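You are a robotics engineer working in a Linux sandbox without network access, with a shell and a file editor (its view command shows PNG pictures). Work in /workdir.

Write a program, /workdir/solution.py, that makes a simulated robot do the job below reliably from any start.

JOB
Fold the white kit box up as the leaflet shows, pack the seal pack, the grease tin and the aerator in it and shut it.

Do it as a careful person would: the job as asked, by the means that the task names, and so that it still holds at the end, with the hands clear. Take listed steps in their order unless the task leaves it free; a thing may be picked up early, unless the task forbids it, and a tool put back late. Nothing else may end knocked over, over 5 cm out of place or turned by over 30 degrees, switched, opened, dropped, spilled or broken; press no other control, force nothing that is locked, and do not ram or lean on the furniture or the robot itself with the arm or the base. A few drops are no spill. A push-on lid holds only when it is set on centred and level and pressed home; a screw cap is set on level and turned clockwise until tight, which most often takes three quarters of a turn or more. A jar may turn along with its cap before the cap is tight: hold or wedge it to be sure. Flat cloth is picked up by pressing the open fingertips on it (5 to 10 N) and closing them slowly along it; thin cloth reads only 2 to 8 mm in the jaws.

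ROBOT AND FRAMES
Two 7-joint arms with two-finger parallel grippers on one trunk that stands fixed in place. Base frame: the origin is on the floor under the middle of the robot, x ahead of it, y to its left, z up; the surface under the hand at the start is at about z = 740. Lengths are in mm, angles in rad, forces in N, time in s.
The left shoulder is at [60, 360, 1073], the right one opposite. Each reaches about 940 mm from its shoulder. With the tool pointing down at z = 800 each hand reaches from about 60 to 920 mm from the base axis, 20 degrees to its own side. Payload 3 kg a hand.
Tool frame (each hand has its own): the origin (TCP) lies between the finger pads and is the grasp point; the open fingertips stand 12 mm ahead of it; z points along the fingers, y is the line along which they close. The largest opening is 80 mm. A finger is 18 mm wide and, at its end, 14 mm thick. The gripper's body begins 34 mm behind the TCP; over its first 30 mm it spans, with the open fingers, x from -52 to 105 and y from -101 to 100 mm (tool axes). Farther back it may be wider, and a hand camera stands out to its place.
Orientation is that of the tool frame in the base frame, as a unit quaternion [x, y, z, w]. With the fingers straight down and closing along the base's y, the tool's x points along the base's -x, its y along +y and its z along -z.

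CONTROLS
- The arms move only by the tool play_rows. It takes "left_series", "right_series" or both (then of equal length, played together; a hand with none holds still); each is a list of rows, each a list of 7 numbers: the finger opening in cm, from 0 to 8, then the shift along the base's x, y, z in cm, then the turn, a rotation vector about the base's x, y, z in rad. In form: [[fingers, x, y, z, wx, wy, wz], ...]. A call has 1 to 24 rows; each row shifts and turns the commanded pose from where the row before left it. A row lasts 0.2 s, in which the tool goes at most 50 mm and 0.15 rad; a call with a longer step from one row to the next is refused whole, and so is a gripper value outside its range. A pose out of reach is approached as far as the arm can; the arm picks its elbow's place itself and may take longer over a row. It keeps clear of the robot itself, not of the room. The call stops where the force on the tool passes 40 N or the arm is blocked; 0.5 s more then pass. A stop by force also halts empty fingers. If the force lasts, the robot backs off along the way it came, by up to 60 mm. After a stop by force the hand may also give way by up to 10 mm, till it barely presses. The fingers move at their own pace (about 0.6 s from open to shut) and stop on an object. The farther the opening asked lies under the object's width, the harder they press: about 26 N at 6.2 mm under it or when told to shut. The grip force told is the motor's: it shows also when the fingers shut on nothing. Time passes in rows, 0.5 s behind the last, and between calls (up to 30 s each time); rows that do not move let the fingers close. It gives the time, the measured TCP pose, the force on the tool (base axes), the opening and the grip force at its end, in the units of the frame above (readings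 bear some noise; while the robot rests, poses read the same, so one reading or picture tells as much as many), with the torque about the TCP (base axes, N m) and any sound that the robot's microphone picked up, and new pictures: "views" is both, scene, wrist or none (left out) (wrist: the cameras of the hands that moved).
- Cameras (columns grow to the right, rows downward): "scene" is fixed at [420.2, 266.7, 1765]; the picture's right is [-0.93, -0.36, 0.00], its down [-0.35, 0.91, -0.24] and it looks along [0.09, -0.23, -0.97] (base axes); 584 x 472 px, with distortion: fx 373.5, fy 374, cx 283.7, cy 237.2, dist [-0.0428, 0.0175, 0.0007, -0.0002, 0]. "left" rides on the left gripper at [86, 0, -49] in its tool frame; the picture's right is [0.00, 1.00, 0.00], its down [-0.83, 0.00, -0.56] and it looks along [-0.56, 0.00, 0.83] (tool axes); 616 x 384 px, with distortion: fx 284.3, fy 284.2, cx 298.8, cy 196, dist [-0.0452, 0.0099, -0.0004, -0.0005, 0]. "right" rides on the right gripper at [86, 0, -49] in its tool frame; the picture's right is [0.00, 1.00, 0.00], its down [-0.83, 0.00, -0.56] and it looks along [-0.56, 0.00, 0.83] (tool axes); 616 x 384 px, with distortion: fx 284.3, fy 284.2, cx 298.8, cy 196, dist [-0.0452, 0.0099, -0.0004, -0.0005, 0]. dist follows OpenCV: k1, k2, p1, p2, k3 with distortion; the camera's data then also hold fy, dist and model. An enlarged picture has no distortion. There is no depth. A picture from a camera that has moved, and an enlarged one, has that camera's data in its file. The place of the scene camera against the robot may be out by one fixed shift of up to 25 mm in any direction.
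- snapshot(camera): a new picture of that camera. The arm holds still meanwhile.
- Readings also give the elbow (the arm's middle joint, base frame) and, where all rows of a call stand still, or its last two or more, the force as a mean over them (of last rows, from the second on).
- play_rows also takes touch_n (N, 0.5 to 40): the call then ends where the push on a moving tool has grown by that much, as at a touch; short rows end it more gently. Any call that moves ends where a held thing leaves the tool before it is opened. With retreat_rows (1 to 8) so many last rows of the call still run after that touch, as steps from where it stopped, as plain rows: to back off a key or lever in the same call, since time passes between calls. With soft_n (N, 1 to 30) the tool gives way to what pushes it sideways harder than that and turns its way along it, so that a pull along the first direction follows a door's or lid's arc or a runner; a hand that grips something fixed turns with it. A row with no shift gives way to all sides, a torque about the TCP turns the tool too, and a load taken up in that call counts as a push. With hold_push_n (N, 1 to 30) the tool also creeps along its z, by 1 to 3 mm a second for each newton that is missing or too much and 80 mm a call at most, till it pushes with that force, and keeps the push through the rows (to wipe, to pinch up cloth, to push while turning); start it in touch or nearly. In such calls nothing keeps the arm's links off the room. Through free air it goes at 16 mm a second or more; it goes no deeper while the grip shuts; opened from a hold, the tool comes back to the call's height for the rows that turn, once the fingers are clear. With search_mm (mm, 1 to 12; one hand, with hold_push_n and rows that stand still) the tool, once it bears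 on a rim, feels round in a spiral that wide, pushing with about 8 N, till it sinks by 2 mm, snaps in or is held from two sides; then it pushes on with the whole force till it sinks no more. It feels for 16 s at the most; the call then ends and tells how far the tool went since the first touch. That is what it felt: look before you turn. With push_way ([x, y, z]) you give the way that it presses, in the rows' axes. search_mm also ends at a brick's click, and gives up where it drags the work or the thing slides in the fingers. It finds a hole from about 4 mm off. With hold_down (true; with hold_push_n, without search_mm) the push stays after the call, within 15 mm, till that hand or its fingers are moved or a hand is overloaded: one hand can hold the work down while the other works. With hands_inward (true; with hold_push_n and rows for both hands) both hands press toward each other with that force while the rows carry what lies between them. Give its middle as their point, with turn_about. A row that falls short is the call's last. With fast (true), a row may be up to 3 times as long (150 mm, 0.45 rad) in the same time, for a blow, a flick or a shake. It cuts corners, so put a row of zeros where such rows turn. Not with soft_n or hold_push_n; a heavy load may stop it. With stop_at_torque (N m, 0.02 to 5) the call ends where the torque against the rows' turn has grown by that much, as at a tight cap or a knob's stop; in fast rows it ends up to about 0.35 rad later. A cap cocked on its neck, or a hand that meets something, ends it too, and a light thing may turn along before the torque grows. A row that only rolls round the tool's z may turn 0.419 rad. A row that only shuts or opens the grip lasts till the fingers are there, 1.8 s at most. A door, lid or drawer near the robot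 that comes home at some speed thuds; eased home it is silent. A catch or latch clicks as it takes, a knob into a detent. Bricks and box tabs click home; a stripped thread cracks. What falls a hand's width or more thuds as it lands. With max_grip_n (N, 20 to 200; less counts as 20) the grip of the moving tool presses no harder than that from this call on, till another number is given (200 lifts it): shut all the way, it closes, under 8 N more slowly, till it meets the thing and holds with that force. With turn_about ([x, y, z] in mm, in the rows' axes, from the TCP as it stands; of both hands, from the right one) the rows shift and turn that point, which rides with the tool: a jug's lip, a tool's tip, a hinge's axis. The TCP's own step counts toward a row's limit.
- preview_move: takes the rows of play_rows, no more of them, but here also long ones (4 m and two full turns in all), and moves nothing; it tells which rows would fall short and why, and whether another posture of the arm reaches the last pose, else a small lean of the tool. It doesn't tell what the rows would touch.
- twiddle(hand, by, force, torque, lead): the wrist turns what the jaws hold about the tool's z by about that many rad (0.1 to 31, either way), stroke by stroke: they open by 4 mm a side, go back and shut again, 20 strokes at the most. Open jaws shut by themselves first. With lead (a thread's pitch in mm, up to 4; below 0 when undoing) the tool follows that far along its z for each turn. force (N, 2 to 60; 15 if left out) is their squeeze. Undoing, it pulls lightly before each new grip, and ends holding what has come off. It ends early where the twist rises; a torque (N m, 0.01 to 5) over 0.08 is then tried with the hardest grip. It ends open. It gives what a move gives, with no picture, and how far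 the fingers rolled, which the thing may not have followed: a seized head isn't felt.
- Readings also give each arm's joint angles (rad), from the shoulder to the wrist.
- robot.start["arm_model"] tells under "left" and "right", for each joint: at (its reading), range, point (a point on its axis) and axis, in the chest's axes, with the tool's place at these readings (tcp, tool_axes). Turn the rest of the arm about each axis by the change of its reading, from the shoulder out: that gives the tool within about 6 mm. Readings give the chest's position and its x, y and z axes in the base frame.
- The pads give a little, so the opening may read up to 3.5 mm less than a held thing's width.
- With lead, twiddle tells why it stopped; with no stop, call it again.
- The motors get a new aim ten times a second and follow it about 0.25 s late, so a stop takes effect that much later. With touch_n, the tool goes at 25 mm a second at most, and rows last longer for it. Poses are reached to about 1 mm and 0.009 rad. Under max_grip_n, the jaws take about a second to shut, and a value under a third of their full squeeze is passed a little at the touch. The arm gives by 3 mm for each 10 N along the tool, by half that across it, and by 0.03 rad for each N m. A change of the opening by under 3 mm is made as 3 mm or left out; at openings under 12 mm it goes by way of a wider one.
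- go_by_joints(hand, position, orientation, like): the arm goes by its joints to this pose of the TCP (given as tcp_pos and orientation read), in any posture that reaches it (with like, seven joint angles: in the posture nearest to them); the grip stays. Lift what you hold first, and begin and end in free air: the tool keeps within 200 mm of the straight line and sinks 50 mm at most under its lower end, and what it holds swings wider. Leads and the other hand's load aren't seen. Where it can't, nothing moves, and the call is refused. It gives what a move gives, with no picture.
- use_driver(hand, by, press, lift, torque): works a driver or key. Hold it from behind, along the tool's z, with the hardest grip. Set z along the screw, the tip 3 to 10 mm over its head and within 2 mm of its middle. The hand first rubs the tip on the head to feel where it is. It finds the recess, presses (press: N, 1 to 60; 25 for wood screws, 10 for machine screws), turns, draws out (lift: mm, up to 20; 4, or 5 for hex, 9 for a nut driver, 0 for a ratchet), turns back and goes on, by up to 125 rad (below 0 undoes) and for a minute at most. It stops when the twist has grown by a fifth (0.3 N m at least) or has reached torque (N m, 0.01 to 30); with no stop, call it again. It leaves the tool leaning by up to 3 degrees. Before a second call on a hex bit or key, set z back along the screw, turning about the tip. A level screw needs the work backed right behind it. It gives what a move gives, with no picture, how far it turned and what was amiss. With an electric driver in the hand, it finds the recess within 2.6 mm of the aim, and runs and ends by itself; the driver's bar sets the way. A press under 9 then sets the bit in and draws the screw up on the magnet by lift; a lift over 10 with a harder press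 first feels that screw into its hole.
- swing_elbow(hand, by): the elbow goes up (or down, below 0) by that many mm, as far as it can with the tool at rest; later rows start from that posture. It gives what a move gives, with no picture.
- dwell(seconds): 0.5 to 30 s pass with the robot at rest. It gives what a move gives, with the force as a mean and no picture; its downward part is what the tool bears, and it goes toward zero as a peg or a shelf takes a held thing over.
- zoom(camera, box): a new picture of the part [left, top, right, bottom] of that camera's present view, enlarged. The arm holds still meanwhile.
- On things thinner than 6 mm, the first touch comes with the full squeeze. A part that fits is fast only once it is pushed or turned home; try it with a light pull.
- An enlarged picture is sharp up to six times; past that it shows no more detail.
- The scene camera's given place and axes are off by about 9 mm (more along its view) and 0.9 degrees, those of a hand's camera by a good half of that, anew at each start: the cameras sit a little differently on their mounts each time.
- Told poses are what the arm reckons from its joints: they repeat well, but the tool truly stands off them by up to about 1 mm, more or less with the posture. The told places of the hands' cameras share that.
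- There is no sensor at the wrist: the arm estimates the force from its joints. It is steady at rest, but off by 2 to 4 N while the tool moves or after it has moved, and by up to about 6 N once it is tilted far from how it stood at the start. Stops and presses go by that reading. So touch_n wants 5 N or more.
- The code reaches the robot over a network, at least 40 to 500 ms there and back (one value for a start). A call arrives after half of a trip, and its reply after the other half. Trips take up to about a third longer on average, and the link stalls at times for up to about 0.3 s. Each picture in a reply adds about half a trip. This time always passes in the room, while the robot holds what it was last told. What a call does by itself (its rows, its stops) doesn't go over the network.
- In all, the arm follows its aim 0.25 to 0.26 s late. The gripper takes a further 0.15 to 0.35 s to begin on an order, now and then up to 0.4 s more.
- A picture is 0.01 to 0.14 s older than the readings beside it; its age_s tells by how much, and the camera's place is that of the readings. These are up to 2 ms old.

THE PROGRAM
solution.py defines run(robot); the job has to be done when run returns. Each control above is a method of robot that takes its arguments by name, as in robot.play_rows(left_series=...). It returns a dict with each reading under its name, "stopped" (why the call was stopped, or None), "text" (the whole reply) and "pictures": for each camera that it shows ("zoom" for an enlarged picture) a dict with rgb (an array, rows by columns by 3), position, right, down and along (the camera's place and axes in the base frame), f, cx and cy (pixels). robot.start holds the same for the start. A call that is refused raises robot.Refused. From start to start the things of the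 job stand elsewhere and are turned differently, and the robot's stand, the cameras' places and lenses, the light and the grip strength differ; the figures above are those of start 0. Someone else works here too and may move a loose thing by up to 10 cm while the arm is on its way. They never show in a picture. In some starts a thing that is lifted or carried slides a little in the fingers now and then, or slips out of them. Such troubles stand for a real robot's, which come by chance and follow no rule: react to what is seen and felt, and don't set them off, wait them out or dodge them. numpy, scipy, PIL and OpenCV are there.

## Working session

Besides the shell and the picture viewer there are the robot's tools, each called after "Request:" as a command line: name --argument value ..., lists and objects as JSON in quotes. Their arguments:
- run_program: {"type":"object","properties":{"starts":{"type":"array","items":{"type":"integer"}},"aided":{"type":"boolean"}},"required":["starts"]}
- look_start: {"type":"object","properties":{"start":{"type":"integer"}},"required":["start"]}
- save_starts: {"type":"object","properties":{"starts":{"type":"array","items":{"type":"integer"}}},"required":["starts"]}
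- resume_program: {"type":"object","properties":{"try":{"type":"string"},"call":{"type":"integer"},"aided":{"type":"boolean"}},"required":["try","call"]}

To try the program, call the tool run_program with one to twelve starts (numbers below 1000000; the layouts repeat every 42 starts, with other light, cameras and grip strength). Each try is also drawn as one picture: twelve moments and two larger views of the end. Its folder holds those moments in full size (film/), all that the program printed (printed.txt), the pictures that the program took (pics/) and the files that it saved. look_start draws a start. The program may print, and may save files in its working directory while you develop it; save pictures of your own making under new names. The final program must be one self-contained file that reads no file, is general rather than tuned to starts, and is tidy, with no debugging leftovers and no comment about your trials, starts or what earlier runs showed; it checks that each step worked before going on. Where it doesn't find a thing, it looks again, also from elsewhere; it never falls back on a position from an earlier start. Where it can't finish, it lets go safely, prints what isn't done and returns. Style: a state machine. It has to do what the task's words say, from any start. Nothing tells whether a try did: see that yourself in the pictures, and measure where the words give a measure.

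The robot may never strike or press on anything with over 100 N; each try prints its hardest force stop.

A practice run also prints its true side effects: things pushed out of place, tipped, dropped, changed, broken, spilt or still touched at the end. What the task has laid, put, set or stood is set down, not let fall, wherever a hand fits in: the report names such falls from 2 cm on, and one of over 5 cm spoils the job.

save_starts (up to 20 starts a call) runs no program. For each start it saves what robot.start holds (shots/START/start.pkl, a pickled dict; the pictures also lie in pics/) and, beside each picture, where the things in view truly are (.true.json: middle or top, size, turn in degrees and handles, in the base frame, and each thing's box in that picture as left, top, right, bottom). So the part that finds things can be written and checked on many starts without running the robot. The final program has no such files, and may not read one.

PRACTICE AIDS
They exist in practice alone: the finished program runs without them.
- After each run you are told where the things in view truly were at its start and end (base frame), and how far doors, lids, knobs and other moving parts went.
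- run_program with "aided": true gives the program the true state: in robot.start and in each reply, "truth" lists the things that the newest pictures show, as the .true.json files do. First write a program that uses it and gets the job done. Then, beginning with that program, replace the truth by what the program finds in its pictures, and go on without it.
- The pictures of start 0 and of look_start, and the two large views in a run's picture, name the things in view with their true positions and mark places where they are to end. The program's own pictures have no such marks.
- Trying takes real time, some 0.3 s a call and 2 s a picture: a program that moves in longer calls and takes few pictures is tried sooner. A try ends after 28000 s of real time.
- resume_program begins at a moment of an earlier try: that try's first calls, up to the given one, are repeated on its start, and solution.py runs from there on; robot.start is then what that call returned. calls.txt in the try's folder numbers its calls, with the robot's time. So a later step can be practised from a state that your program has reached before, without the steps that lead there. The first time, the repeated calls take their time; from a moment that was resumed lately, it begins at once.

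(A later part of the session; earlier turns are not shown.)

```bash
cd /workdir/src; cat c_see.py
```

```text
# ---------------------------------------------------------------------------- seeing

BENCH_COLOUR = vec(130, 91, 64)
MOUNT_SPREAD = vec(5, 5, 5, 0.01, 0.01, 0.01)       # how far a hand camera may sit off: mm, rad


def is_bench(rgb):
    r, g, b = np.moveaxis(rgb, -1, 0)
    return (g > 0.6 * r) & (g < 0.8 * r) & (b > 0.38 * r) & (b < 0.64 * r) & (r > 35)


def is_floor(rgb):
    r, g, b = np.moveaxis(rgb, -1, 0)
    return (g >= 0.8 * r) & (g < 1.02 * r) & (b > 0.45 * r) & (b < 0.78 * r) & (r > 45)


def is_card(rgb):
    r, g, b = np.moveaxis(rgb, -1, 0)
    return (g > 0.85 * r) & (g < 1.1 * r) & (b > 0.68 * r) & (b < 1.15 * r) & (b > 75)


def is_blue(rgb):
    r, g, b = np.moveaxis(rgb, -1, 0)
    return (b > 1.15 * r + 8) & (b > g)


def is_green(rgb):
    r, g, b = np.moveaxis(rgb, -1, 0)
    return (g > 1.08 * r) & (g > 1.2 * b) & (g > 60)


def fill(mask, polygons):
    for polygon in polygons:
        cv2.fillPoly(mask, [np.int32(np.round(polygon * 16))], 1, shift=4)
    return mask


class View:
    """A hand camera's picture, its colours balanced on the bench top."""

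    def __init__(self, hand, picture, mounts):
        self.hand, self.camera, self.mounts = hand, picture, mounts
        self.position = np.array(picture["position"], float)
        self.axes = np.column_stack([picture[k] for k in ("right", "down", "along")])
        rgb = picture["rgb"].astype(np.float32)
        r, g, b = np.moveaxis(rgb, -1, 0)
        brown = (g > 0.58 * r) & (g < 0.82 * r) & (b > 0.38 * r) & (b < 0.66 * r) & (r > 50)
        if brown.sum() > 3000:
            rgb *= np.float32(BENCH_COLOUR / np.median(rgb[brown], axis=0))
        self.rgb = rgb
        self.size = vec(rgb.shape[1], rgb.shape[0])

    def project(self, points, mount=None):
        """Pixels of points in the base frame, and whether each lies in the picture."""
        mount = self.mounts[self.hand] if mount is None else mount
        camera = self.camera
        p = ((points - self.position) @ self.axes - mount[:3]) @ Rotation.from_rotvec(mount[3:]).as_matrix()
        depth = np.maximum(p[..., 2], 5.0)
        x, y = p[..., 0] / depth, p[..., 1] / depth
        r2 = np.minimum(x * x + y * y, 2.5)
        k1, k2, p1, p2, k3 = camera["dist"]
        radial = 1 + r2 * (k1 + r2 * (k2 + r2 * k3))
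        column = camera["cx"] + camera["f"] * (x * radial + 2 * p1 * x * y + p2 * (r2 + 2 * np.minimum(x * x, r2)))
        row = camera["cy"] + camera["fy"] * (y * radial + 2 * p2 * x * y + p1 * (r2 + 2 * np.minimum(y * y, r2)))
        pixels = np.stack([column, row], -1)
        return pixels, (p[..., 2] > 30) & np.all((pixels > 3) & (pixels < self.size - 4), axis=-1)

    def sample(self, pixels):
        pixels = np.float32(pixels)
        return cv2.remap(self.rgb, pixels[..., 0], pixels[..., 1], cv2.INTER_LINEAR)

    def colours(self, grid):
        """The picture's colour at a grid of points in the base frame; black where it doesn't reach."""
        pixels, seen = self.project(grid)
        return self.sample(pixels) * seen[..., None]

    def silhouette(self, box):
        mask = np.zeros(self.rgb.shape[:2], np.uint8)
        for outline in box.outlines():
            along = np.linspace(outline, np.roll(outline, -1, 0), 4, endpoint=False, axis=1)
            fill(mask, [np.clip(self.project(along.reshape(-1, 3))[0], -3000, 3000)])
        return mask

    def edges(self, box, reach):
        """Follow the box's silhouette and find the step from card to ground within `reach` pixels of it."""
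        names, flat, ahead, outer = [], [], [], []
        for name, (matrix, shift) in box.placements().items():
            _, points, normals = RIMS[name]
            facing = (self.position - matrix @ points[0] - shift) @ matrix[:, 2]
            points = points + UP * math.copysign(CARD / 2, facing)
            names += [name] * len(points)
            flat.append(points)
            ahead.append((points + np.cross(UP, normals)) @ matrix.T + shift)
            outer.append((points + normals) @ matrix.T + shift)
        flat = np.vstack(flat)
        pixels, seen = self.project(place_points(box, names, flat))
        normals = (self.project(np.vstack(ahead))[0] - pixels) @ vec((0, 1), (-1, 0))
        normals /= np.linalg.norm(normals, axis=1, keepdims=True) + 1e-9
        normals *= np.sign(np.sum(normals * (self.project(np.vstack(outer))[0] - pixels), 1, keepdims=True))
        mask = self.silhouette(box)
        for gap in (2.5, 6):
            beside = np.int32(np.clip(np.round(pixels + gap * normals), 0, self.size - 1))
            seen &= mask[beside[:, 1], beside[:, 0]] == 0
        if not seen.any():
            return Edges([], flat[seen], pixels[seen], normals[seen], np.zeros(0), 0)
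        index = np.flatnonzero(seen)
        pixels, normals = pixels[index], normals[index]

        offsets = np.arange(-reach - 5, reach + 7.1, 0.5)
        profile = self.sample(pixels[:, None] + offsets[None, :, None] * normals[:, None])
        card, ground, blue = is_card(profile), is_bench(profile) | is_floor(profile), profile[..., 2]
        k = np.arange(10, len(offsets) - 14)
        drop = blue[:, k - 2] - blue[:, k + 2]
        card &= ~ground | (blue > 1.5 * blue[:, -1:])
        valid = card[:, k - 5] & card[:, k - 3] & (ground[:, k + 8] | ground[:, k + 13]) & ~card[:, k + 5]
        best = np.argmax(np.where(valid, drop, 0), axis=1)
        rows = np.arange(len(best))
        good = valid[rows, best] & (drop[rows, best] > 18)
        around = k[best][:, None] + np.arange(-3, 4)
        slope = np.maximum(blue[rows[:, None], around - 1] - blue[rows[:, None], around + 1], 1e-3) ** 2
        off = np.sum(slope * offsets[around], 1) / slope.sum(1)
        return Edges([names[i] for i in index[good]], flat[index[good]],
                     (pixels + off[:, None] * normals)[good], normals[good], off[good], len(index))


Edges = namedtuple("Edges", "names flat pixels normals off tried")


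def place_points(box, names, flat):
    """Base-frame places of points that are given on the flat blank, each with its panel's name."""
    placed, points, start = box.placements(), np.empty_like(flat), 0
    for name, run in itertools.groupby(names):
        end = start + len(list(run))
        points[start:end] = flat[start:end] @ placed[name][0].T + placed[name][1]
        start = end
    return points


def fit_box(views, box, free, reaches=(10, 5, 2.5), calibrate=False):
    """Move the `free` values of the box, and with `calibrate` the cameras' mounts, onto the edges seen."""
    mounts = views[0].mounts
    hands = sorted(mounts) if calibrate else []
    for reach in reaches:
        found = [(view, view.edges(box, reach)) for view in views]
        start = vec(*[box[name] for name in free])

        def unpack(x):
            tried = dict(mounts, **dict(zip(hands, x[len(free):].reshape(-1, 6) * MOUNT_SPREAD)))
            return box.changed(dict(zip(free, start + x[:len(free)]))), tried

        def misfit(x):
            moved, tried = unpack(x)
            parts = [x[:len(free)] * 0.05, x[len(free):] * 0.5]
            for view, edges in found:
                pixels = view.project(place_points(moved, edges.names, edges.flat), tried[view.hand])[0]
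                parts.append(np.sum((pixels - edges.pixels) * edges.normals, 1))
            return np.concatenate(parts)

        first = np.concatenate([np.zeros(len(free))] + [mounts[hand] / MOUNT_SPREAD for hand in hands])
        box, tried = unpack(least_squares(misfit, first, loss="cauchy", f_scale=reach / 4, max_nfev=12).x)
        mounts.update(tried)
    return box


def support(views, box, panels=None):
    """How many points of the silhouette (of these panels) lie on an edge, and their share of all."""
    hits = tried = 0
    for view in views:
        edges = view.edges(box, 2.5)
        hits += sum(abs(off) < 1.5 and (panels is None or name in panels)
                    for name, off in zip(edges.names, edges.off))
        tried += edges.tried
    return hits, hits / max(tried, 1)


def likeliest(views, boxes, reach=8):
    """The one of these boxes whose silhouette has the most edge close by."""
    return max(boxes, key=lambda box: sum(np.sum(1 - abs(view.edges(box, reach).off) / (reach + 2))
                                          for view in views))


def level_grid(xs, ys, height):
    x, y = np.meshgrid(xs, ys, indexing="ij")
    return np.stack([x, y, np.full(x.shape, BENCH + height)], -1)


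class BenchMap:
    """A plan of the bench in square cells, put together from several views."""

    CELL = 4.0
    XS, YS = np.arange(200, 1150, CELL), np.arange(-800, 800, CELL)

    def __init__(self, views):
        grid = level_grid(self.XS, self.YS, 1)
        self.points = grid[..., :2]
        colours = [view.colours(grid) for view in views]
        self.bench = np.any([is_bench(c) for c in colours], axis=0)
        self.floor = np.any([is_floor(c) for c in colours], axis=0)
        self.card = np.any([is_card(c) & (c[..., 2] > 125) for c in colours], axis=0) & ~self.bench

    def footprint(self, polygons):
        corner = vec(self.YS[0], self.XS[0])
        return fill(np.zeros(self.bench.shape, np.uint8), [(p[:, 1::-1] - corner) / self.CELL for p in polygons]) > 0

    def distance_to(self, cells):
        return cv2.distanceTransform(np.uint8(~cells), cv2.DIST_L2, 5) * self.CELL

    def find_blank(self):
        """The flat blank that best matches the card, with bench all round it."""
        pad = 100
        evidence = np.pad(np.float32(self.card) - np.float32(self.bench), pad)
        best, found = -np.inf, None
        for yaw in range(0, 360, 3):
            outlines = Box({"x": 0, "y": 0, "yaw": yaw}).outlines()
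            shape = fill(np.zeros((2 * pad + 1,) * 2, np.uint8), [p[:, 1::-1] / self.CELL + pad for p in outlines])
            pattern = 3 * np.float32(shape) - 2 * np.float32(cv2.dilate(shape, np.ones((11, 11), np.uint8)))
            _, score, _, (column, row) = cv2.minMaxLoc(cv2.matchTemplate(evidence, pattern, cv2.TM_CCORR))
            if score > best:
                best, found = score, Box({"x": self.XS[row], "y": self.YS[column], "yaw": yaw})
        return found

    def survey(self, box, items):
        """Find the bench's front edge, and the part of its top that only the job's things stand on."""
        covered = self.distance_to(self.footprint(box.outlines())) < 10
        for item in items:
            covered |= np.linalg.norm(self.points - item.place, axis=-1) < item.radius + 25
        plain = cv2.morphologyEx(np.uint8(self.bench), cv2.MORPH_CLOSE, np.ones((3, 3), np.uint8))
        plain = cv2.morphologyEx(plain, cv2.MORPH_OPEN, np.ones((7, 15), np.uint8)) > 0
        _, labels, stats, _ = cv2.connectedComponentsWithStats(np.uint8(plain | covered), connectivity=4)
        top = labels == 1 + np.argmax(stats[1:, cv2.CC_STAT_AREA])
        rows = (top & plain).sum(1) + (covered.sum(1) * 0.5) > 0.3 * top.sum(1).max()
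        rows &= (top & ~covered & self.floor).sum(1) < 0.4 * (top & ~covered).sum(1)
        self.edge = self.XS[np.argmax(rows)]
        top &= self.points[..., 0] >= self.edge
        self.top = cv2.morphologyEx(np.uint8(top), cv2.MORPH_CLOSE, np.ones((9, 9), np.uint8)) > 0
        self.tall = ~self.top & (self.points[..., 0] > self.edge + 150) & (abs(self.points[..., 1]) < 480)

    def depth(self, y_low, y_high):
        """Up to which x the bench is free between these two y."""
        blocked = ~self.top[:, (self.YS > y_low) & (self.YS < y_high)].all(1) & (self.XS > self.edge + 150)
        return self.XS[np.argmax(blocked)]


Kind = namedtuple("Kind", "colour yellowish length width face_area slot")
ITEMS = {
    "seal pack": Kind(is_blue, False, 70, 45, (2400, 6500), (0, 35)),
    "grease tin": Kind(is_green, False, 48, 48, (1100, 2700), (35, -40)),
    "aerator": Kind(is_green, True, 24, 24, (110, 750), (-42, -40)),
}
ITEM_HEIGHT = 20.0
Item = namedtuple("Item", "name place heading radius")


def find_items(view, name, middle, span, cell=1.0):
    """All things round `middle` that show whole, with the item's colour and size and bench or card about them."""
    kind = ITEMS[name]
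    grid = level_grid(*(np.arange(c - s, c + s, cell) for c, s in zip(middle, span)), ITEM_HEIGHT + 1)
    colours = view.colours(grid)
    mask = cv2.morphologyEx(np.uint8(kind.colour(colours)), cv2.MORPH_CLOSE, np.ones((3, 3), np.uint8))
    unseen = cv2.dilate(np.uint8(colours.sum(-1) == 0), np.ones((5, 5), np.uint8))
    found = []
    for contour in cv2.findContours(mask, cv2.RETR_EXTERNAL, cv2.CHAIN_APPROX_NONE)[0]:
        face = cv2.fillConvexPoly(np.zeros_like(mask), cv2.convexHull(contour), 1) > 0
        if not kind.face_area[0] < face.sum() * cell ** 2 < kind.face_area[1] or unseen[face].any():
            continue
        around = colours[cv2.dilate(np.uint8(face), np.ones((int(40 / cell),) * 2, np.uint8)) > face]
        red, _, blue = np.median(colours[face & (mask > 0)], axis=0)
        if np.mean(is_bench(around) | is_card(around)) < 0.4 or (red > 1.25 * blue) != kind.yellowish:
            continue
        points = grid[face][:, :2]
        if kind.length == kind.width:
            found.append(Item(name, points.mean(0), None, kind.width / 2))
        else:
            found.append(Item(name, *fit_block(points, view.position, kind), math.hypot(kind.length, kind.width) / 2))
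    return found


def fit_block(points, eye, kind):
    """Middle and heading of a block from its silhouette, which holds its top and the sides that show."""
    ways = np.array([(cos(a), sin(a)) for a in range(0, 360, 10)])
    extent = (points @ ways.T).max(0)
    shrink = ITEM_HEIGHT / (eye[2] - BENCH)
    corners = np.array([(a * kind.length / 2, b * kind.width / 2, 0) for a in (-1, 1) for b in (-1, 1)])

    def misfit(x):
        top = x[:2] + (corners @ turn(UP, x[2]).T)[:, :2]
        return (np.vstack([top, top + (eye[:2] - top) * shrink]) @ ways.T).max(0) + x[3] - extent

    fits = [least_squares(misfit, [*points.mean(0), heading, 0], loss="soft_l1") for heading in (0, 45, 90, 135)]
    x = min(fits, key=lambda fit: fit.cost).x
    return x[:2], x[2]
```

```bash
cd /workdir/src; cat d_arms.py
```

```text
# ---------------------------------------------------------------------------- moving

Pose = namedtuple("Pose", "position rotation gap", defaults=(None, None, None))


def between(a, b):
    """The shift and the rotation vector that lead from one pose to another."""
    return b.position - a.position, Rotation.from_matrix(b.rotation @ a.rotation.T).as_rotvec()


class Arms:
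    """Both arms: turns way points into rows, and keeps the last readings."""

    def __init__(self, robot):
        self.robot = robot
        self.readings = dict(robot.start)
        self.mounts = {hand: np.zeros(6) for hand in SIDE_OF}
        self.aim = {hand: Pose(gap=self.gap(hand)) for hand in SIDE_OF}
        self.clicks = 0
        self.settle(*SIDE_OF)

    def position(self, hand):
        return np.array(self.readings[hand + "_tcp_pos"], float)

    def rotation(self, hand):
        return Rotation.from_quat(self.readings[hand + "_orientation"]).as_matrix()

    def force(self, hand):
        return np.array(self.readings[hand + "_contact_force"], float)

    def gap(self, hand):
        return self.readings[hand + "_finger_gap"]

    def settle(self, *hands):
        """Count further moves from where these hands truly are."""
        for hand in hands:
            self.aim[hand] = Pose(self.position(hand), self.rotation(hand), self.aim[hand].gap)

    def call(self, control, **arguments):
        try:
            reply = getattr(self.robot, control)(**arguments)
        except self.robot.Refused as refusal:
            raise Trouble(f"the robot refused a move: {refusal}") from refusal
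        self.readings.update(reply)
        self.clicks += str(reply.get("heard")).count("click")
        return reply

    def wait(self, seconds):
        self.call("dwell", seconds=seconds)

    def view(self, hand):
        return View(hand, self.call("snapshot", camera=hand)["pictures"][hand], self.mounts)

    def move(self, paths, step=40.0, **options):
        """Take each hand through its way points, in step with the other; None in a Pose keeps that part."""
        aims, rows = {hand: self.aim[hand] for hand in paths}, []
        for poses in itertools.zip_longest(*paths.values(), fillvalue=Pose()):
            ends = {hand: Pose(*(old if new is None else new for old, new in zip(aims[hand], pose)))
                    for hand, pose in zip(paths, poses)}
            legs = {hand: between(aims[hand], ends[hand]) for hand in paths}
            count = max(1, *(math.ceil(max(np.linalg.norm(shift) / step, np.linalg.norm(twist) / 0.13) - 1e-6)
                             for shift, twist in legs.values()))
            rows += [{hand: Pose(aims[hand].position + shift * t,
                                 Rotation.from_rotvec(twist * t).as_matrix() @ aims[hand].rotation, ends[hand].gap)
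                      for hand, (shift, twist) in legs.items()} for t in steps(0, 1, count)]
            aims = ends
        retries = 2
        while rows:
            played, rows = rows[:24], rows[24:]
            if self.play(played, **options) or self.miss(played[-1]) < 1.5:
                continue
            if retries:
                retries -= 1
                if "meet the other arm" in self.readings["text"]:
                    self.spread_elbows()
                rows = played[np.argmin([self.miss(row) for row in played]):] + rows
            elif self.miss(played[-1]) > 9:
                raise Trouble("a pose was out of reach")

    def play(self, rows, **options):
        """Play poses as the rows of one call; tell whether the arms followed all of them."""
        hands, series = list(rows[0]), {}
        for hand in hands:
            way = [self.aim[hand]] + [row[hand] for row in rows]
            legs = [between(a, b) for a, b in zip(way, way[1:])]
            series[hand + "_series"] = [vec(pose.gap / 10, *shift / 10, *twist).tolist()
                                        for pose, (shift, twist) in zip(way[1:], legs)]
        reply = self.call("play_rows", **series, **options)
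        self.aim.update(rows[-1])
        if reply["stopped"]:
            self.settle(*hands)
            if "left the tool" in reply["stopped"] and all(self.aim[hand].gap > 0 for hand in hands):
                return False
            for hand in hands:
                gripping = self.readings[hand + "_finger_force"] > 5
                self.aim[hand] = self.aim[hand]._replace(gap=0.0 if gripping else np.clip(self.gap(hand), 0, 80))
            raise Trouble(reply["stopped"])
        short = [hand for hand in hands if hand + " hand out of reach" in reply["text"] or
                 np.linalg.norm(self.position(hand) - self.aim[hand].position) > 6 > np.linalg.norm(self.force(hand))]
        self.settle(*short)
        return not short

    def miss(self, row):
        """How far the hands are from these poses; a turn counts as the way of a point 100 mm out."""
        legs = [between(self.aim[hand], pose) for hand, pose in row.items()]
        return max(np.linalg.norm(shift) + 100 * np.linalg.norm(twist) for shift, twist in legs)

    def joints(self, hand):
        return np.array(self.readings[hand + "_joint angles"], float)

    def spread_elbows(self):
        """Lower the elbows that lean outward, which takes the forearms further apart."""
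        for hand in SIDE_OF:
            _, pitch, roll = self.joints(hand)[:3]
            if pitch > 0.2 and 0.05 < roll < 1:
                self.call("swing_elbow", hand=hand, by=-45)

    def straighten(self, hand):
        """In free air, bring an elbow that has wandered back to leaning a little outward."""
        joints = self.joints(hand)
        if not 0 < joints[2] < 0.7:
            self.call("go_by_joints", hand=hand, position=self.position(hand).tolist(),
                      orientation=Rotation.from_matrix(self.rotation(hand)).as_quat().tolist(),
                      like=[-0.15, 0.1, 0.35, 2.3, 0, 0.8, joints[6]])
            self.settle(hand)

    def go(self, hand, *path, **options):
        self.move({hand: path}, **options)

    def touch(self, hand, pose, force):
        """Go gently to a pose; tell whether something stopped the hand on its way."""
        try:
            self.go(hand, pose, step=4, touch_n=force)
        except Trouble:
            if "as much as was asked" not in str(self.readings["stopped"]):
                raise
            return True
        return False

    def shift(self, hand, by, **options):
        self.go(hand, Pose(self.aim[hand].position + by), **options)

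    def set_gap(self, hand, gap, **options):
        self.go(hand, Pose(gap=gap), **options)
```

```bash
cd /workdir/src; cat e_job.py
```

```text
FINGERTIPS = vec(0, 0, TIP)


def upright(hand, spin, lean=0.0):
    """Fingers down, the camera toward the robot and then spun outward; the wrist leans away by `lean`."""
    return turn(vec(0, 1, 0), lean) @ tool_axes(-UP, vec(-cos(spin), SIDE_OF[hand] * sin(spin), 0))


def lowest_tip(rotation):
    """The lower edge of the fingertips, in the tool frame."""
    return vec(-8 * np.clip(rotation[2, 0] * 10, -1, 1), 0, TIP)


def pad_tip(rotation, facing, gap):
    """The tip of the pad that looks along `facing`, in the tool frame."""
    return vec(0, -gap / 2 * np.sign(facing @ rotation[:, 1]), TIP)


def back_tip(rotation, facing, gap):
    """The tip of the finger's back that looks along `facing`, in the tool frame."""
    return vec(0, (gap / 2 + FINGER) * np.sign(facing @ rotation[:, 1]), TIP)


def lid_point(opening, x, along, above=0.0):
    """A point by the lid, in the box frame, when the back wall is up and the lid `opening` degrees ajar."""
    return vec(x, WALL_Y - along * cos(opening) + above * sin(opening),
               CARD / 2 + WALL_HEIGHT + along * sin(opening) + above * cos(opening))


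def pitched(point, angle):
    """A point of the box when the box is tipped forward over the foot of its front wall."""
    foot = vec(0, -98, 0)
    return foot + turn(vec(1, 0, 0), angle) @ (point - foot)


# ---------------------------------------------------------------------------- the job

PLACE = ("x", "y", "yaw")
SIDES = (("side", FAR), ("side", NEAR))
SURVEY_POSES = ((470, 270, 1130, 0, 12), (560, 400, 1080, 60, 5), (600, 200, 1100, 20, 0), (480, 430, 1100, -20, 15))
WORK_SPACE = vec((-185, -310, 0), (185, -310, 0), (185, 405, 0), (-185, 405, 0))


class Job:
    """One method for each state; it checks its work and returns the next state."""

    def __init__(self, robot):
        self.arms = Arms(robot)
        self.box = self.plan = self.target = None
        self.items = {}
        self.packed = []
        self.folded = set()
        self.tray_held = False
        self.carried = None

    # ---- the box frame

    @property
    def fore(self):
        return "left" if self.box.axes[1, 1] < 0 else "right"

    @property
    def aft(self):
        return OTHER[self.fore]

    def way(self, x, y, z):
        return self.box.axes @ vec(x, y, z)

    def tilt(self, toward_x=0.0, toward_y=0.0):
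        """The turn that leans an upright thing toward +X and then toward +Y."""
        x, y, _ = self.box.axes.T
        return turn(np.cross(UP, y), toward_y) @ turn(np.cross(UP, x), toward_x)

    def stance(self, hand, spin, toward_x=0.0, toward_y=0.0):
        """Fingers down, the camera toward the robot and then spun to the hand's own side; then leant."""
        own = -1 if hand == self.fore else 1
        return self.tilt(toward_x, toward_y) @ tool_axes(-UP, self.way(-cos(spin), own * sin(spin), 0))

    def pose(self, point, rotation, gap=None, on_tool=FINGERTIPS):
        """The pose that brings a point of the tool to a point of the box frame."""
        return Pose(self.box.to_base(point) - rotation @ on_tool, rotation, gap)

    def where(self, hand, on_tool=FINGERTIPS):
        return self.box.to_box(self.arms.position(hand) + self.arms.rotation(hand) @ on_tool)

    def felt(self, hand):
        return self.arms.force(hand) @ self.box.axes

    # ---- small moves and checks

    def raised(self, hand, height):
        position = self.arms.aim[hand].position
        return Pose(vec(*position[:2], max(BENCH + height, position[2] + 15)))

    def lift(self, *hands, height=90):
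        self.arms.move({hand: [self.raised(hand, 0), self.raised(hand, height)] for hand in hands})
        self.arms.settle(*hands)

    def park(self, *hands):
        """Take the hands to where they are out of the way and their cameras see the box."""
        lid_up = self.box["back"] > 0 or self.tray_held
        paths = {}
        for hand in hands:
            own = -1 if hand == self.fore else 1
            point = (0, own * 310, 270) if lid_up else (0, 70 + own * 260, 200)
            paths[hand] = [self.raised(hand, 270 if lid_up else 100), self.pose(point, self.stance(hand, 90), 80)]
        self.arms.move(paths)
        for hand in hands:
            self.arms.straighten(hand)

    def grip_card(self, hand, what):
        self.arms.set_gap(hand, 0)
        self.check_grip(hand, what)

    def check_grip(self, hand, what):
        if not 1.2 < self.arms.gap(hand) < 5.5:
            raise Trouble(f"the {what} is not between the fingers")

    def press_with(self, hand, force):
        """Trim the place of a hand that bears on something until it feels this force."""
        for _ in range(2):
            self.arms.shift(hand, self.box.axes @ np.clip((self.felt(hand) - force) / vec(4, 4, 3.2), -4, 4))

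    def locate(self, free=(), hands=tuple(SIDE_OF), seeds=()):
        """Measure the box's place and the `free` creases; look wider, and from elsewhere, if it isn't there."""
        for shift in (None, (-50, 0, 60), (70, 0, 20)):
            if shift:
                self.arms.move({hand: [Pose(self.arms.aim[hand].position + self.way(*shift))] for hand in hands})
            views = [self.arms.view(hand) for hand in hands]
            for box in self.guesses(views, seeds):
                box = fit_box(views, box, free if self.tray_held else PLACE + tuple(free))
                hits, share = support(views, box)
                if hits >= 30 and share > 0.4:
                    self.box = box
                    return views
        raise Trouble("the box was not found")

    def guesses(self, views, seeds):
        """The box where it last was; then, if no hand holds it, the best of all places round about."""
        box = likeliest(views, [self.box.changed(seed) for seed in seeds]) if seeds else self.box
        yield box
        if not self.tray_held:
            for span, count, turns in ((112, 15, (0,)), (16, 5, (-12, -8, -4, 0, 4, 8, 12))):
                shifts = np.linspace(-span, span, count)
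                box = likeliest(views, [box.changed({"x": box["x"] + dx, "y": box["y"] + dy, "yaw": box["yaw"] + dt})
                                        for dx in shifts for dy in shifts for dt in turns], reach=12)
            yield box

    def check_unmoved(self, hand):
        """With this hand's camera, make sure that the box still lies where it was measured."""
        views = [self.arms.view(hand)]
        box = fit_box(views, self.box, PLACE)
        if support(views, box)[0] < 15 or np.linalg.norm(box.origin - self.box.origin) > 5:
            raise Trouble("the box has been moved")

    # ---- finding everything

    def survey(self):
        views = []
        for x, y, z, spin, lean in SURVEY_POSES:
            self.arms.move({hand: [Pose(vec(x, y * side, z), upright(hand, spin, lean), 80)]
                            for hand, side in SIDE_OF.items()})
            views += [self.arms.view(hand) for hand in SIDE_OF]
            self.box = fit_box(views, BenchMap(views).find_blank(), PLACE, reaches=(14, 7, 4))
            if all(self.spot(name, views) for name in ITEMS):
                break
        else:
            raise Trouble("not all three things were found")
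        views += self.calibration_views()
        self.box = fit_box(views, self.box, PLACE, reaches=(12, 6, 3, 2.5), calibrate=True)
        if support(views, self.box)[1] < 0.7:
            for mount in self.arms.mounts.values():
                mount[:] = 0
            raise Trouble("the blank was not found, or was moved while it was looked at")
        for name in ITEMS:
            self.spot(name, views)
        self.plan = BenchMap(views)
        self.plan.survey(self.box, self.items.values())
        self.target = self.choose_target()
        return self.clear

    def calibration_views(self):
        """Views of the blank from several sides, which show how the cameras sit on the hands."""
        x, y, _ = self.box.to_base((0, 85, 0))
        x, y = np.clip(x, 520, 640), np.clip(y, -60, 60)
        views = []
        for ahead, aside, z, spin in ((-40, 200, 950, 10), (0, 220, 980, 85), (50, 220, 1000, 160)):
            self.arms.move({hand: [Pose(vec(x + ahead, y + aside * side, z), upright(hand, spin))]
                            for hand, side in SIDE_OF.items()})
            views += [self.arms.view(hand) for hand in SIDE_OF]
        return views

    def spot(self, name, views):
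        """Look for an item all over the bench; keep the sighting from the nearest camera."""
        sightings = []
        for view in views:
            for item in find_items(view, name, (640, 0), (330, 680), cell=2.0):
                ring = vec(*item.place, BENCH) + (item.radius + 22) * np.array(
                    [(cos(a), sin(a), 0) for a in range(0, 360, 10)])
                if is_bench(view.colours(ring[None])).mean() > 0.25:
                    sightings.append((np.linalg.norm(vec(*item.place, BENCH) - view.position), item))
        if sightings:
            self.items[name] = min(sightings, key=lambda sighting: sighting[0])[1]
        return bool(sightings)

    def choose_target(self):
        """Where to fold: square to the bench, between the arms, over the bench and clear of the leaflet."""
        y, edge = 85 * SIDE_OF[self.fore], self.plan.edge
        x = max(edge + 70, min(edge + 108, 590), min(555, self.plan.depth(y - 260, y + 260) - 215))
        return Box({"x": x, "y": y, "yaw": 180 * round(self.box["yaw"] / 180)})

    # ---- making room

    def clear(self):
        """Set aside the items that lie where the blank or the hands have to go."""
        for name, item in self.items.items():
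            cell = np.linalg.norm(self.plan.points - item.place, axis=-1).argmin()
            if self.room().flat[cell] < item.radius + 4:
                self.set_aside(name)
                return self.clear
        return self.place

    def room(self):
        """For each cell of the plan, how far it is from the work place and from the blank's way there."""
        stages = [self.box.changed({k: self.box[k] + (self.target[k] - self.box[k]) * t for k in PLACE})
                  for t in np.linspace(0, 1, 12)]
        outlines = [self.target.to_base(WORK_SPACE)] + [outline for box in stages for outline in box.outlines()]
        return self.plan.distance_to(self.plan.footprint(outlines))

    def hand_for(self, item):
        return self.fore if self.box.to_box(vec(*item.place, 0))[1] < 70 else self.aft

    def set_aside(self, name):
        """Move an item to the nearest free place that is within easy reach."""
        plan, item = self.plan, self.items[name]
        hand = self.hand_for(item)
        reach = np.linalg.norm(plan.points - SHOULDER[hand], axis=-1)
        margins = [self.room() - item.radius - 20, plan.distance_to(~plan.top) - item.radius - 35,
                   plan.distance_to(plan.tall) - 130, reach - 400, 700 - reach]
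        margins += [np.linalg.norm(plan.points - other.place, axis=-1) - other.radius - item.radius - 45
                    for other in self.items.values() if other is not item]
        cost = np.linalg.norm(plan.points - item.place, axis=-1) + 50 * sum(np.maximum(-m, 0) for m in margins)
        place = plan.points.reshape(-1, 2)[cost.argmin()]
        self.arms.go(OTHER[hand], self.raised(OTHER[hand], 260), self.standby(OTHER[hand]))
        self.carry(hand, vec(*place, BENCH), self.pick(name, hand), 40)

    def standby(self, hand):
        return Pose(vec(590, 400 * SIDE_OF[hand], BENCH + 285), upright(hand, 90), 80)

    def place(self):
        """Slide the blank to its working place under both hands' fingertips."""
        arms = self.arms
        self.park(*SIDE_OF)
        self.locate()
        box, target = self.box, self.target
        off = box.origin - target.origin
        twist = target["yaw"] - box["yaw"]
        if -5 < off[0] < 9 and abs(off[1]) < 25 and abs(twist) < 2.5:
            return self.sides
        points = {self.fore: vec(0, -50, CARD), self.aft: vec(0, 240, CARD)}

        def over(height):
            return {hand: [self.pose(point + UP * height, self.stance(hand, 90), 80)] for hand, point in points.items()}

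        arms.move(over(100))
        self.check_unmoved(self.aft)
        arms.move(over(14))
        arms.move(over(-2.6), step=4)
        swing = turn(UP, twist)
        goal = target.origin - unit(off) * min(6.0, np.linalg.norm(off))
        arms.move({hand: [Pose(goal + swing @ (arms.aim[hand].position - box.origin), swing @ arms.aim[hand].rotation)]
                   for hand in points}, step=8)
        self.box = box.changed({k: target[k] for k in PLACE})
        self.lift(*SIDE_OF)
        return self.place

    # ---- side walls and ears

    def hold_down(self, y, force):
        """The aft hand pins the flat lid to the bench."""
        rotation = self.stance(self.aft, 90, 0, 24)

        def at(height):
            return self.pose((0, y, CARD + height), rotation, 80, lowest_tip(rotation))

        self.arms.go(self.aft, at(75))
        self.check_unmoved(self.fore)
        self.arms.go(self.aft, at(16))
        self.arms.go(self.aft, at(-force / 2.8), step=4)
        self.press_with(self.aft, vec(0, 0, force))

    def let_up(self):
        self.arms.shift(self.fore, self.way(0, -90, 10))
        self.park(self.fore)
        self.lift(self.aft)

    def sides(self):
        self.park(*SIDE_OF)
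        self.locate(SIDES, seeds=[dict(zip(SIDES, angles)) for angles in itertools.product((0, 25, 55, 82), repeat=2)])
        low = [side for side in (FAR, NEAR) if self.box["side", side] < 68]
        if not low:
            return self.ears
        self.hold_down(168, 28)
        for side in low:
            self.press_with(self.aft, vec(-6 * side, 0, 28))
            if self.box["side", side] > 15 or any(self.break_crease(side) for _ in range(3)):
                self.fold_over(side)
        self.let_up()
        return self.sides

    def side_finger(self, side, y):
        """Poses of the fore hand by the place of its pad's tip: outward from a side's crease, and up."""
        rotation = self.stance(self.fore, 90, 3 * side, -18)
        tip = pad_tip(rotation, self.way(-side, 0, 0), 80) + lowest_tip(rotation) - FINGERTIPS

        def at(outward, height):
            return self.pose(((SIDE_X + outward) * side, y - 1.3 * max(0, height - 36), height), rotation, 80, tip)

        def now():
            x, _, z = self.where(self.fore, tip)
            return x * side - SIDE_X, z

        return at, now

    def break_crease(self, side):
        """Press a pad against the flat side's cut edge and lift it by friction; tell whether it came up."""
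        arms, hand, push = self.arms, self.fore, 14.0
        at, now = self.side_finger(side, 78)
        arms.go(hand, *[at(SIDE_HEIGHT + 7, z) for z in ((70, 12) if now()[1] > 45 else (12,))])
        arms.settle(hand)
        idle = self.felt(hand)
        arms.go(hand, at(SIDE_HEIGHT + 4, -2.5), step=4)
        floor = now()[1]
< truncated lines 334-533 >
... for back in range(18, 66, 5) for lid in range(4, 45, 8)]
        self.hold_tray(free, seeds)
        self.arms.go(self.aft, self.pose((0, 150, 340), self.stance(self.aft, 0, 0, 10), 80))
        self.arms.settle(self.aft)
        self.locate(free, [self.aft], seeds)

    def wings(self):
        for side in (FAR, NEAR):
            if ("wing", side) not in self.folded:
                self.measure_lid()
                self.twist_wing(side)
        return self.flap

    def twist_wing(self, side):
        arms, hand = self.arms, self.aft
        back, slope = self.box["back"], self.box["back"] + self.box["lid"]
        along, inward = vec(0, cos(slope), sin(slope)), vec(0, -sin(slope), cos(slope))
        hinge = vec(WING_X * side, WALL_Y + WALL_HEIGHT * cos(back), CARD / 2 + WALL_HEIGHT * sin(back))

        def at(angle, gap, off=0.0):
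            across = vec(side, 0, 0) * cos(angle) + inward * sin(angle)
            z, x = -along * cos(15) - across * sin(15), along * sin(15) - across * cos(15)
            return self.pose(hinge + 150 * along + 25 * across - off * z, tool_axes(self.way(*z), self.way(*x)), gap)

        arms.go(hand, self.pose(hinge * vec(0, 1, 1) + 250 * along, self.stance(hand, 60, 0, 12), 80), at(0, 80, 95))
        arms.settle(hand)
        arms.go(hand, at(0, 80), step=20)
        self.grip_card(hand, "wing")
        arms.go(hand, *[at(angle, 0) for angle in steps(0, 104, 18)])
        arms.wait(8)
        self.check_grip(hand, "wing")
        arms.go(hand, *[at(angle, 0) for angle in steps(104, 62, 7)])
        self.folded.add(("wing", side))
        self.box = self.box.changed({("wing", side): 60})
        arms.set_gap(hand, 24)
        self.draw_back(hand, 95)

    def flap(self):
        arms, hand = self.arms, self.aft
        self.measure_lid()
        back, lid = self.box["back"], self.box["lid"]
        ease = max(0.0, back + lid - 46) / 2

        def at(eased, angle, gap, off=0.0):
            return self.flap_grip(back - ease * eased, lid - ease * eased, angle, gap, x=50, off=off)

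        arms.go(hand, at(0, 0, 80, 45))
        arms.settle(hand)
        arms.go(hand, at(0, 0, 80), step=20)
        self.grip_card(hand, "flap")
        arms.go(hand, *[at(t, 95 * t, 0) for t in steps(0, 1, 18)])
        arms.wait(8)
        self.check_grip(hand, "flap")
        arms.go(hand, *[at(1 - t, 95 - 40 * t, 0) for t in steps(0, 1, 5)])
        self.folded.add("flap")
        self.box = self.box.changed({"flap": 55})
        arms.set_gap(hand, 30)
        self.draw_back(hand, 70)
        self.park(hand)
        arms.set_gap(self.fore, 30)
        self.tray_held = False
        self.lift(self.fore)
        return self.pack

    # ---- the items

    def grasp_rotation(self, item, hand):
        """The way to hold the hand that reaches the item and keeps clearest of the other things."""
        if item.heading is None:
            spins = np.arange(-30, 181, 15.0)
        else:
            spin = (180 - item.heading) * SIDE_OF[hand] % 180
            spins = [s for s in (spin - 180, spin, spin + 180) if -50 <= s <= 200]
        rims = np.vstack([RIMS[name][1] @ matrix.T + shift for name, (matrix, shift) in self.box.placements().items()])
        tall = self.plan.points[self.plan.tall][::3]
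        others = [other for other in self.items.values() if other.name != item.name]
        half = ITEMS[item.name].width / 2 + 12 + FINGER / 2

        def rotation(spin, lean):
            return upright(hand, spin) @ turn(vec(0, 1, 0), lean)

        def merit(spin, lean):
            x, y, z = rotation(spin, lean)[:2].T
            fingers = item.place + np.outer((-half, half), y)
            body = item.place - 70 * z + np.array([y * k for k in range(-90, 91, 30)] + [x * 90, x * 50, -x * 35])
            gaps = [np.linalg.norm(fingers - other.place, axis=1).min() - other.radius - 12 for other in others]
            for points, obstacles, size in ((fingers, rims[rims[:, 2] > BENCH + 6, :2], 12), (body, tall, 10),
                                            (body, rims[rims[:, 2] > BENCH + 54, :2], 25),
                                            (item.place - [200 * z], rims[rims[:, 2] > BENCH + 120, :2], 65)):
                if len(obstacles):
                    gaps.append(np.linalg.norm(points[:, None] - obstacles, axis=-1).min() - size)
            overreach = max(0, np.linalg.norm(item.place - 300 * z - SHOULDER[hand]) - REACH)
            return min(gaps + [8 if lean else 25]) - overreach - abs(spin - 70) / 50 - abs(lean) / 5

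        return rotation(*max(itertools.product(spins, (0, -10, 10, -20, 20, 30)), key=lambda way: merit(*way)))

    def sight(self, name, hand):
        """Measure an item with this hand's camera; tell how far it lies from where it was thought to be."""
        known = self.items[name]
        found = find_items(self.arms.view(hand), name, known.place, (170, 170))
        if not found:
            return None
        self.items[name] = min(found, key=lambda item: np.linalg.norm(item.place - known.place))
        return np.linalg.norm(self.items[name].place - known.place)

    def search(self, name):
        """Look for a lost item from several places."""
        for x, y, z, spin, lean in SURVEY_POSES:
            self.arms.move({hand: [self.raised(hand, 300), Pose(vec(x, y * side, z), upright(hand, spin, lean), 80)]
                            for hand, side in SIDE_OF.items()})
            if self.spot(name, [self.arms.view(hand) for hand in SIDE_OF]):
                return
        raise Trouble(f"the {name} was not found")

    def pick(self, name, hand, lean=True):
        """Take an item by its upper half; return the hand's rotation."""
        arms, width = self.arms, ITEMS[name].width

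        def over(height, gap=None):
            return Pose(vec(*self.items[name].place, BENCH + height) - rotation @ FINGERTIPS, rotation, gap)

        travel = 260 if self.box["back"] else 130
        rotation = self.grasp_rotation(self.items[name], hand)
        arms.go(hand, self.raised(hand, travel), over(travel, 80))
        for height in (130, 130, 60, 60, 60):
            rotation = self.grasp_rotation(self.items[name], hand)
            arms.go(hand, over(height))
            moved = self.sight(name, hand)
            if moved is None:
                self.search(name)
                raise Trouble(f"the {name} was not where it had been")
            if moved > 25:
                raise Trouble(f"the {name} has been moved")
            if height < 100 and moved < 4:
                break
        arms.settle(hand)
        rotation = self.grasp_rotation(self.items[name], hand)
        if not lean and rotation[2, 2] > -0.999:
            raise Trouble(f"the {name} cannot be taken from straight above")
        arms.go(hand, over(34, width + 24), step=15)
        if arms.touch(hand, over(8.5), 12):
            raise Trouble(f"a finger came down on something by the {name}")
        arms.set_gap(hand, 0, max_grip_n=20)
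        if abs(arms.gap(hand) - width + 1) > 4:
            raise Trouble(f"the {name} is not between the fingers")
        self.carried = name, hand
        return rotation

    def carry(self, hand, place, rotation, height):
        """Carry the held item at this height, set it down at a place in the base frame and let go."""
        arms, (name, _) = self.arms, self.carried

        def over(lift):
            return Pose(place + UP * (8.5 + lift) - rotation @ FINGERTIPS, rotation)

        arms.go(hand, self.raised(hand, 0), self.raised(hand, height + 8.5 + TIP), over(height), over(min(height, 60)),
                step=25)
        arms.settle(hand)
        arms.go(hand, over(min(height, 16)), step=12)
        arms.touch(hand, over(-2), 6)
        arms.set_gap(hand, ITEMS[name].width + 12)
        self.carried = None
        self.items[name] = self.items[name]._replace(place=place[:2])
        arms.go(hand, over(90), step=25, max_grip_n=200)

    def pack(self):
        self.park(*SIDE_OF)
        self.locate(("back", "lid"))
        name = next((name for name in ITEMS if name not in self.packed), None)
        if name is None:
            return self.tuck_wings
        kind, hand = ITEMS[name], self.hand_for(self.items[name])
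        if self.grasp_rotation(self.items[name], hand)[2, 2] > -0.999:
            self.set_aside(name)
            return self.pack
        self.pick(name, hand, lean=False)
        self.carry(hand, self.box.to_base((*kind.slot, CARD)), self.stance(hand, 90), 70 if hand == self.fore else 250)
        self.arms.go(hand, self.pose((*kind.slot, 130), self.stance(hand, 90), 80))
        moved = self.sight(name, hand)
        if moved is None or moved > 20:
            raise Trouble(f"the {name} is not in its place in the box")
        self.packed.append(name)
        return self.pack

    # ---- shutting

    def tuck_wings(self):
        """Bring the lid over, squeeze its wings in from both sides and lower them between the side walls."""
        arms, fore, aft = self.arms, self.fore, self.aft
        along, wide, shut = 125, 63, 21

        def lid_finger(point, lean=45.0):
            rotation = self.stance(aft, 90, 15, lean)
            return self.pose(point, rotation, 80, pad_tip(rotation, self.way(1, 0, 0), 80))

        def wing_finger(opening, x):
            rotation = self.stance(fore, 90, -20, min(30, opening - 12))
            return self.pose(lid_point(opening, -x, along + 10, -16), rotation, 80,
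                             back_tip(rotation, self.way(1, 0, 0), 80))

        def wall_finger(height):
            rotation = self.stance(fore, 90, 0, -30)
            return self.pose((0, -93, height), rotation, 0, lowest_tip(rotation))

        self.park(*SIDE_OF)
        self.locate(("back", "lid"))
        arms.go(aft, lid_finger((48, 310, 280), 20), lid_finger((48, 300, 150)), lid_finger((48, 255, 115)))
        arms.go(fore, wall_finger(130))
        self.check_unmoved(fore)
        arms.go(fore, wall_finger(66))
        arms.settle(*SIDE_OF)
        arms.go(fore, wall_finger(47), step=4)
        arms.go(aft, *map(lid_finger, [(48, 185, 125), (48, 140, 150), lid_point(90, 48, 112, 1.4),
                                       lid_point(75, 48, 118, 1.4), lid_point(wide, 48, along, 1.4)]), step=10)
        arms.go(fore, self.raised(fore, 0), self.pose((-60, -150, 130), self.stance(fore, 90, 0, -10), 80),
                self.pose((-190, -60, 170), self.stance(fore, 90, -10)), wing_finger(wide, 125))
        arms.settle(*SIDE_OF)
        idle = self.felt(fore)
        arms.move({aft: [lid_finger(lid_point(wide, 3.5, along, 1.4))], fore: [wing_finger(wide, 81)]}, step=4)
        for openings in np.split(steps(wide, shut, 18), 3):
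            if abs(self.felt(fore) - idle)[0] > 22:
                raise Trouble("the wings do not go in between the side walls")
            arms.move({aft: [lid_finger(lid_point(a, 3.5, along, 1.4), min(45, a)) for a in openings],
                       fore: [wing_finger(a, 81) for a in openings]})
        arms.move({aft: [lid_finger(lid_point(shut, 30, along, 1.4), shut)], fore: [wing_finger(shut, 115)]}, step=8)
        self.box = self.box.changed({"back": 87, "lid": 93 - shut, ("wing", NEAR): 88, ("wing", FAR): 88})
        return self.tuck_flap

    def tuck_flap(self):
        """With the aft hand as a stop behind the box, bend the flap under and press the lid home."""
        arms, fore, aft = self.arms, self.fore, self.aft
        ajar, caught = 21, 10.5

        def stop(y, height):
            rotation = self.stance(aft, 90, 0, 22)
            return self.pose((0, y, height), rotation, 0, vec(-9, 0, TIP))

        def astride(opening, along, gap, above=1.4):
            rotation = self.stance(fore, 0, 0, opening - 20)
            return self.pose(lid_point(opening, 0, along, above), rotation, gap,
                             pad_tip(rotation, self.way(0, -1, 0), gap))

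        self.park(*SIDE_OF)
        self.locate(("back", "lid", "flap"), seeds=[{"lid": lid} for lid in range(40, 80, 4)])
        arms.move({aft: [stop(130, 150), stop(125, 40)],
                   fore: [self.pose((0, -120, 270), self.stance(fore, 0), 80), astride(ajar, 150, 80, 70)]})
        arms.settle(*SIDE_OF)
        arms.move({aft: [stop(97, 40)], fore: [astride(ajar, 150, 80)]}, step=8)
        arms.go(fore, *[astride(ajar, 150 - 22 * t, 80 - 30 * t) for t in steps(0, 1, 10)])
        arms.go(fore, *[astride(a, 128, 50) for a in steps(ajar, caught, 7)])
        arms.go(fore, astride(caught, 160, 50), step=8)
        arms.go(fore, *[astride(a, 160, 50) for a in steps(caught, -1.2, 7)])
        arms.wait(5)
        arms.shift(fore, 60 * UP, step=10)
        arms.go(aft, stop(125, 40), step=10)
        self.box = self.box.changed({"back": 88, "lid": 92, "flap": 88})
        return self.inspect

    def inspect(self):
        self.park(*SIDE_OF)
        self.locate(("back", "lid"), seeds=[{"lid": lid} for lid in range(60, 96, 4)])
        if self.box["back"] + self.box["lid"] < 175:
            raise Trouble("the lid does not stay shut")
        return None

    # ---- when a step fails

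    def let_go(self):
        """Set down what is carried, open the hands and take them up and away from the work."""
        arms = self.arms
        if self.carried:
            name, hand = self.carried
            self.carried = None
            if arms.gap(hand) > ITEMS[name].width / 2:
                arms.touch(hand, Pose(vec(*arms.aim[hand].position[:2], BENCH + 6 + TIP)), 6)
                self.items[name] = self.items[name]._replace(place=arms.position(hand)[:2])
        order = (self.aft, self.fore) if self.box else tuple(SIDE_OF)
        for hand in order:
            wide = 80 if self.tray_held and hand == self.aft else min(80, arms.gap(hand) + 22)
            arms.set_gap(hand, max(arms.aim[hand].gap, wide), max_grip_n=200)
            self.draw_back(hand, 60)
        self.tray_held = False
        for hand in order:
            arms.shift(hand, vec(0, 50 * SIDE_OF[hand], 30))
        arms.move({hand: [self.raised(hand, 270), self.standby(hand)] for hand in order})


LEFT_TO_DO = ("survey", "clear", "place", "sides", "ears", "front_wall", "back_wall", "wings", "flap", "pack",
              "tuck_wings", "tuck_flap", "inspect")


def run(robot):
    job = Job(robot)
    state, visits, failures = job.survey, {}, {}
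    while state:
        name = state.__name__
        visits[name] = visits.get(name, 0) + 1
        if visits[name] > 12 or failures.get(name, 0) > 2:
            print("Not done:", ", ".join(LEFT_TO_DO[LEFT_TO_DO.index(name):]))
            return
        try:
            state = state()
        except Trouble as trouble:
            print(f"{name}: {trouble}")
            failures[name] = failures.get(name, 0) + 1
            try:
                job.let_go()
            except Trouble as second:
                print(f"while letting go: {second}")
    print("The box is folded, packed and shut.")
```

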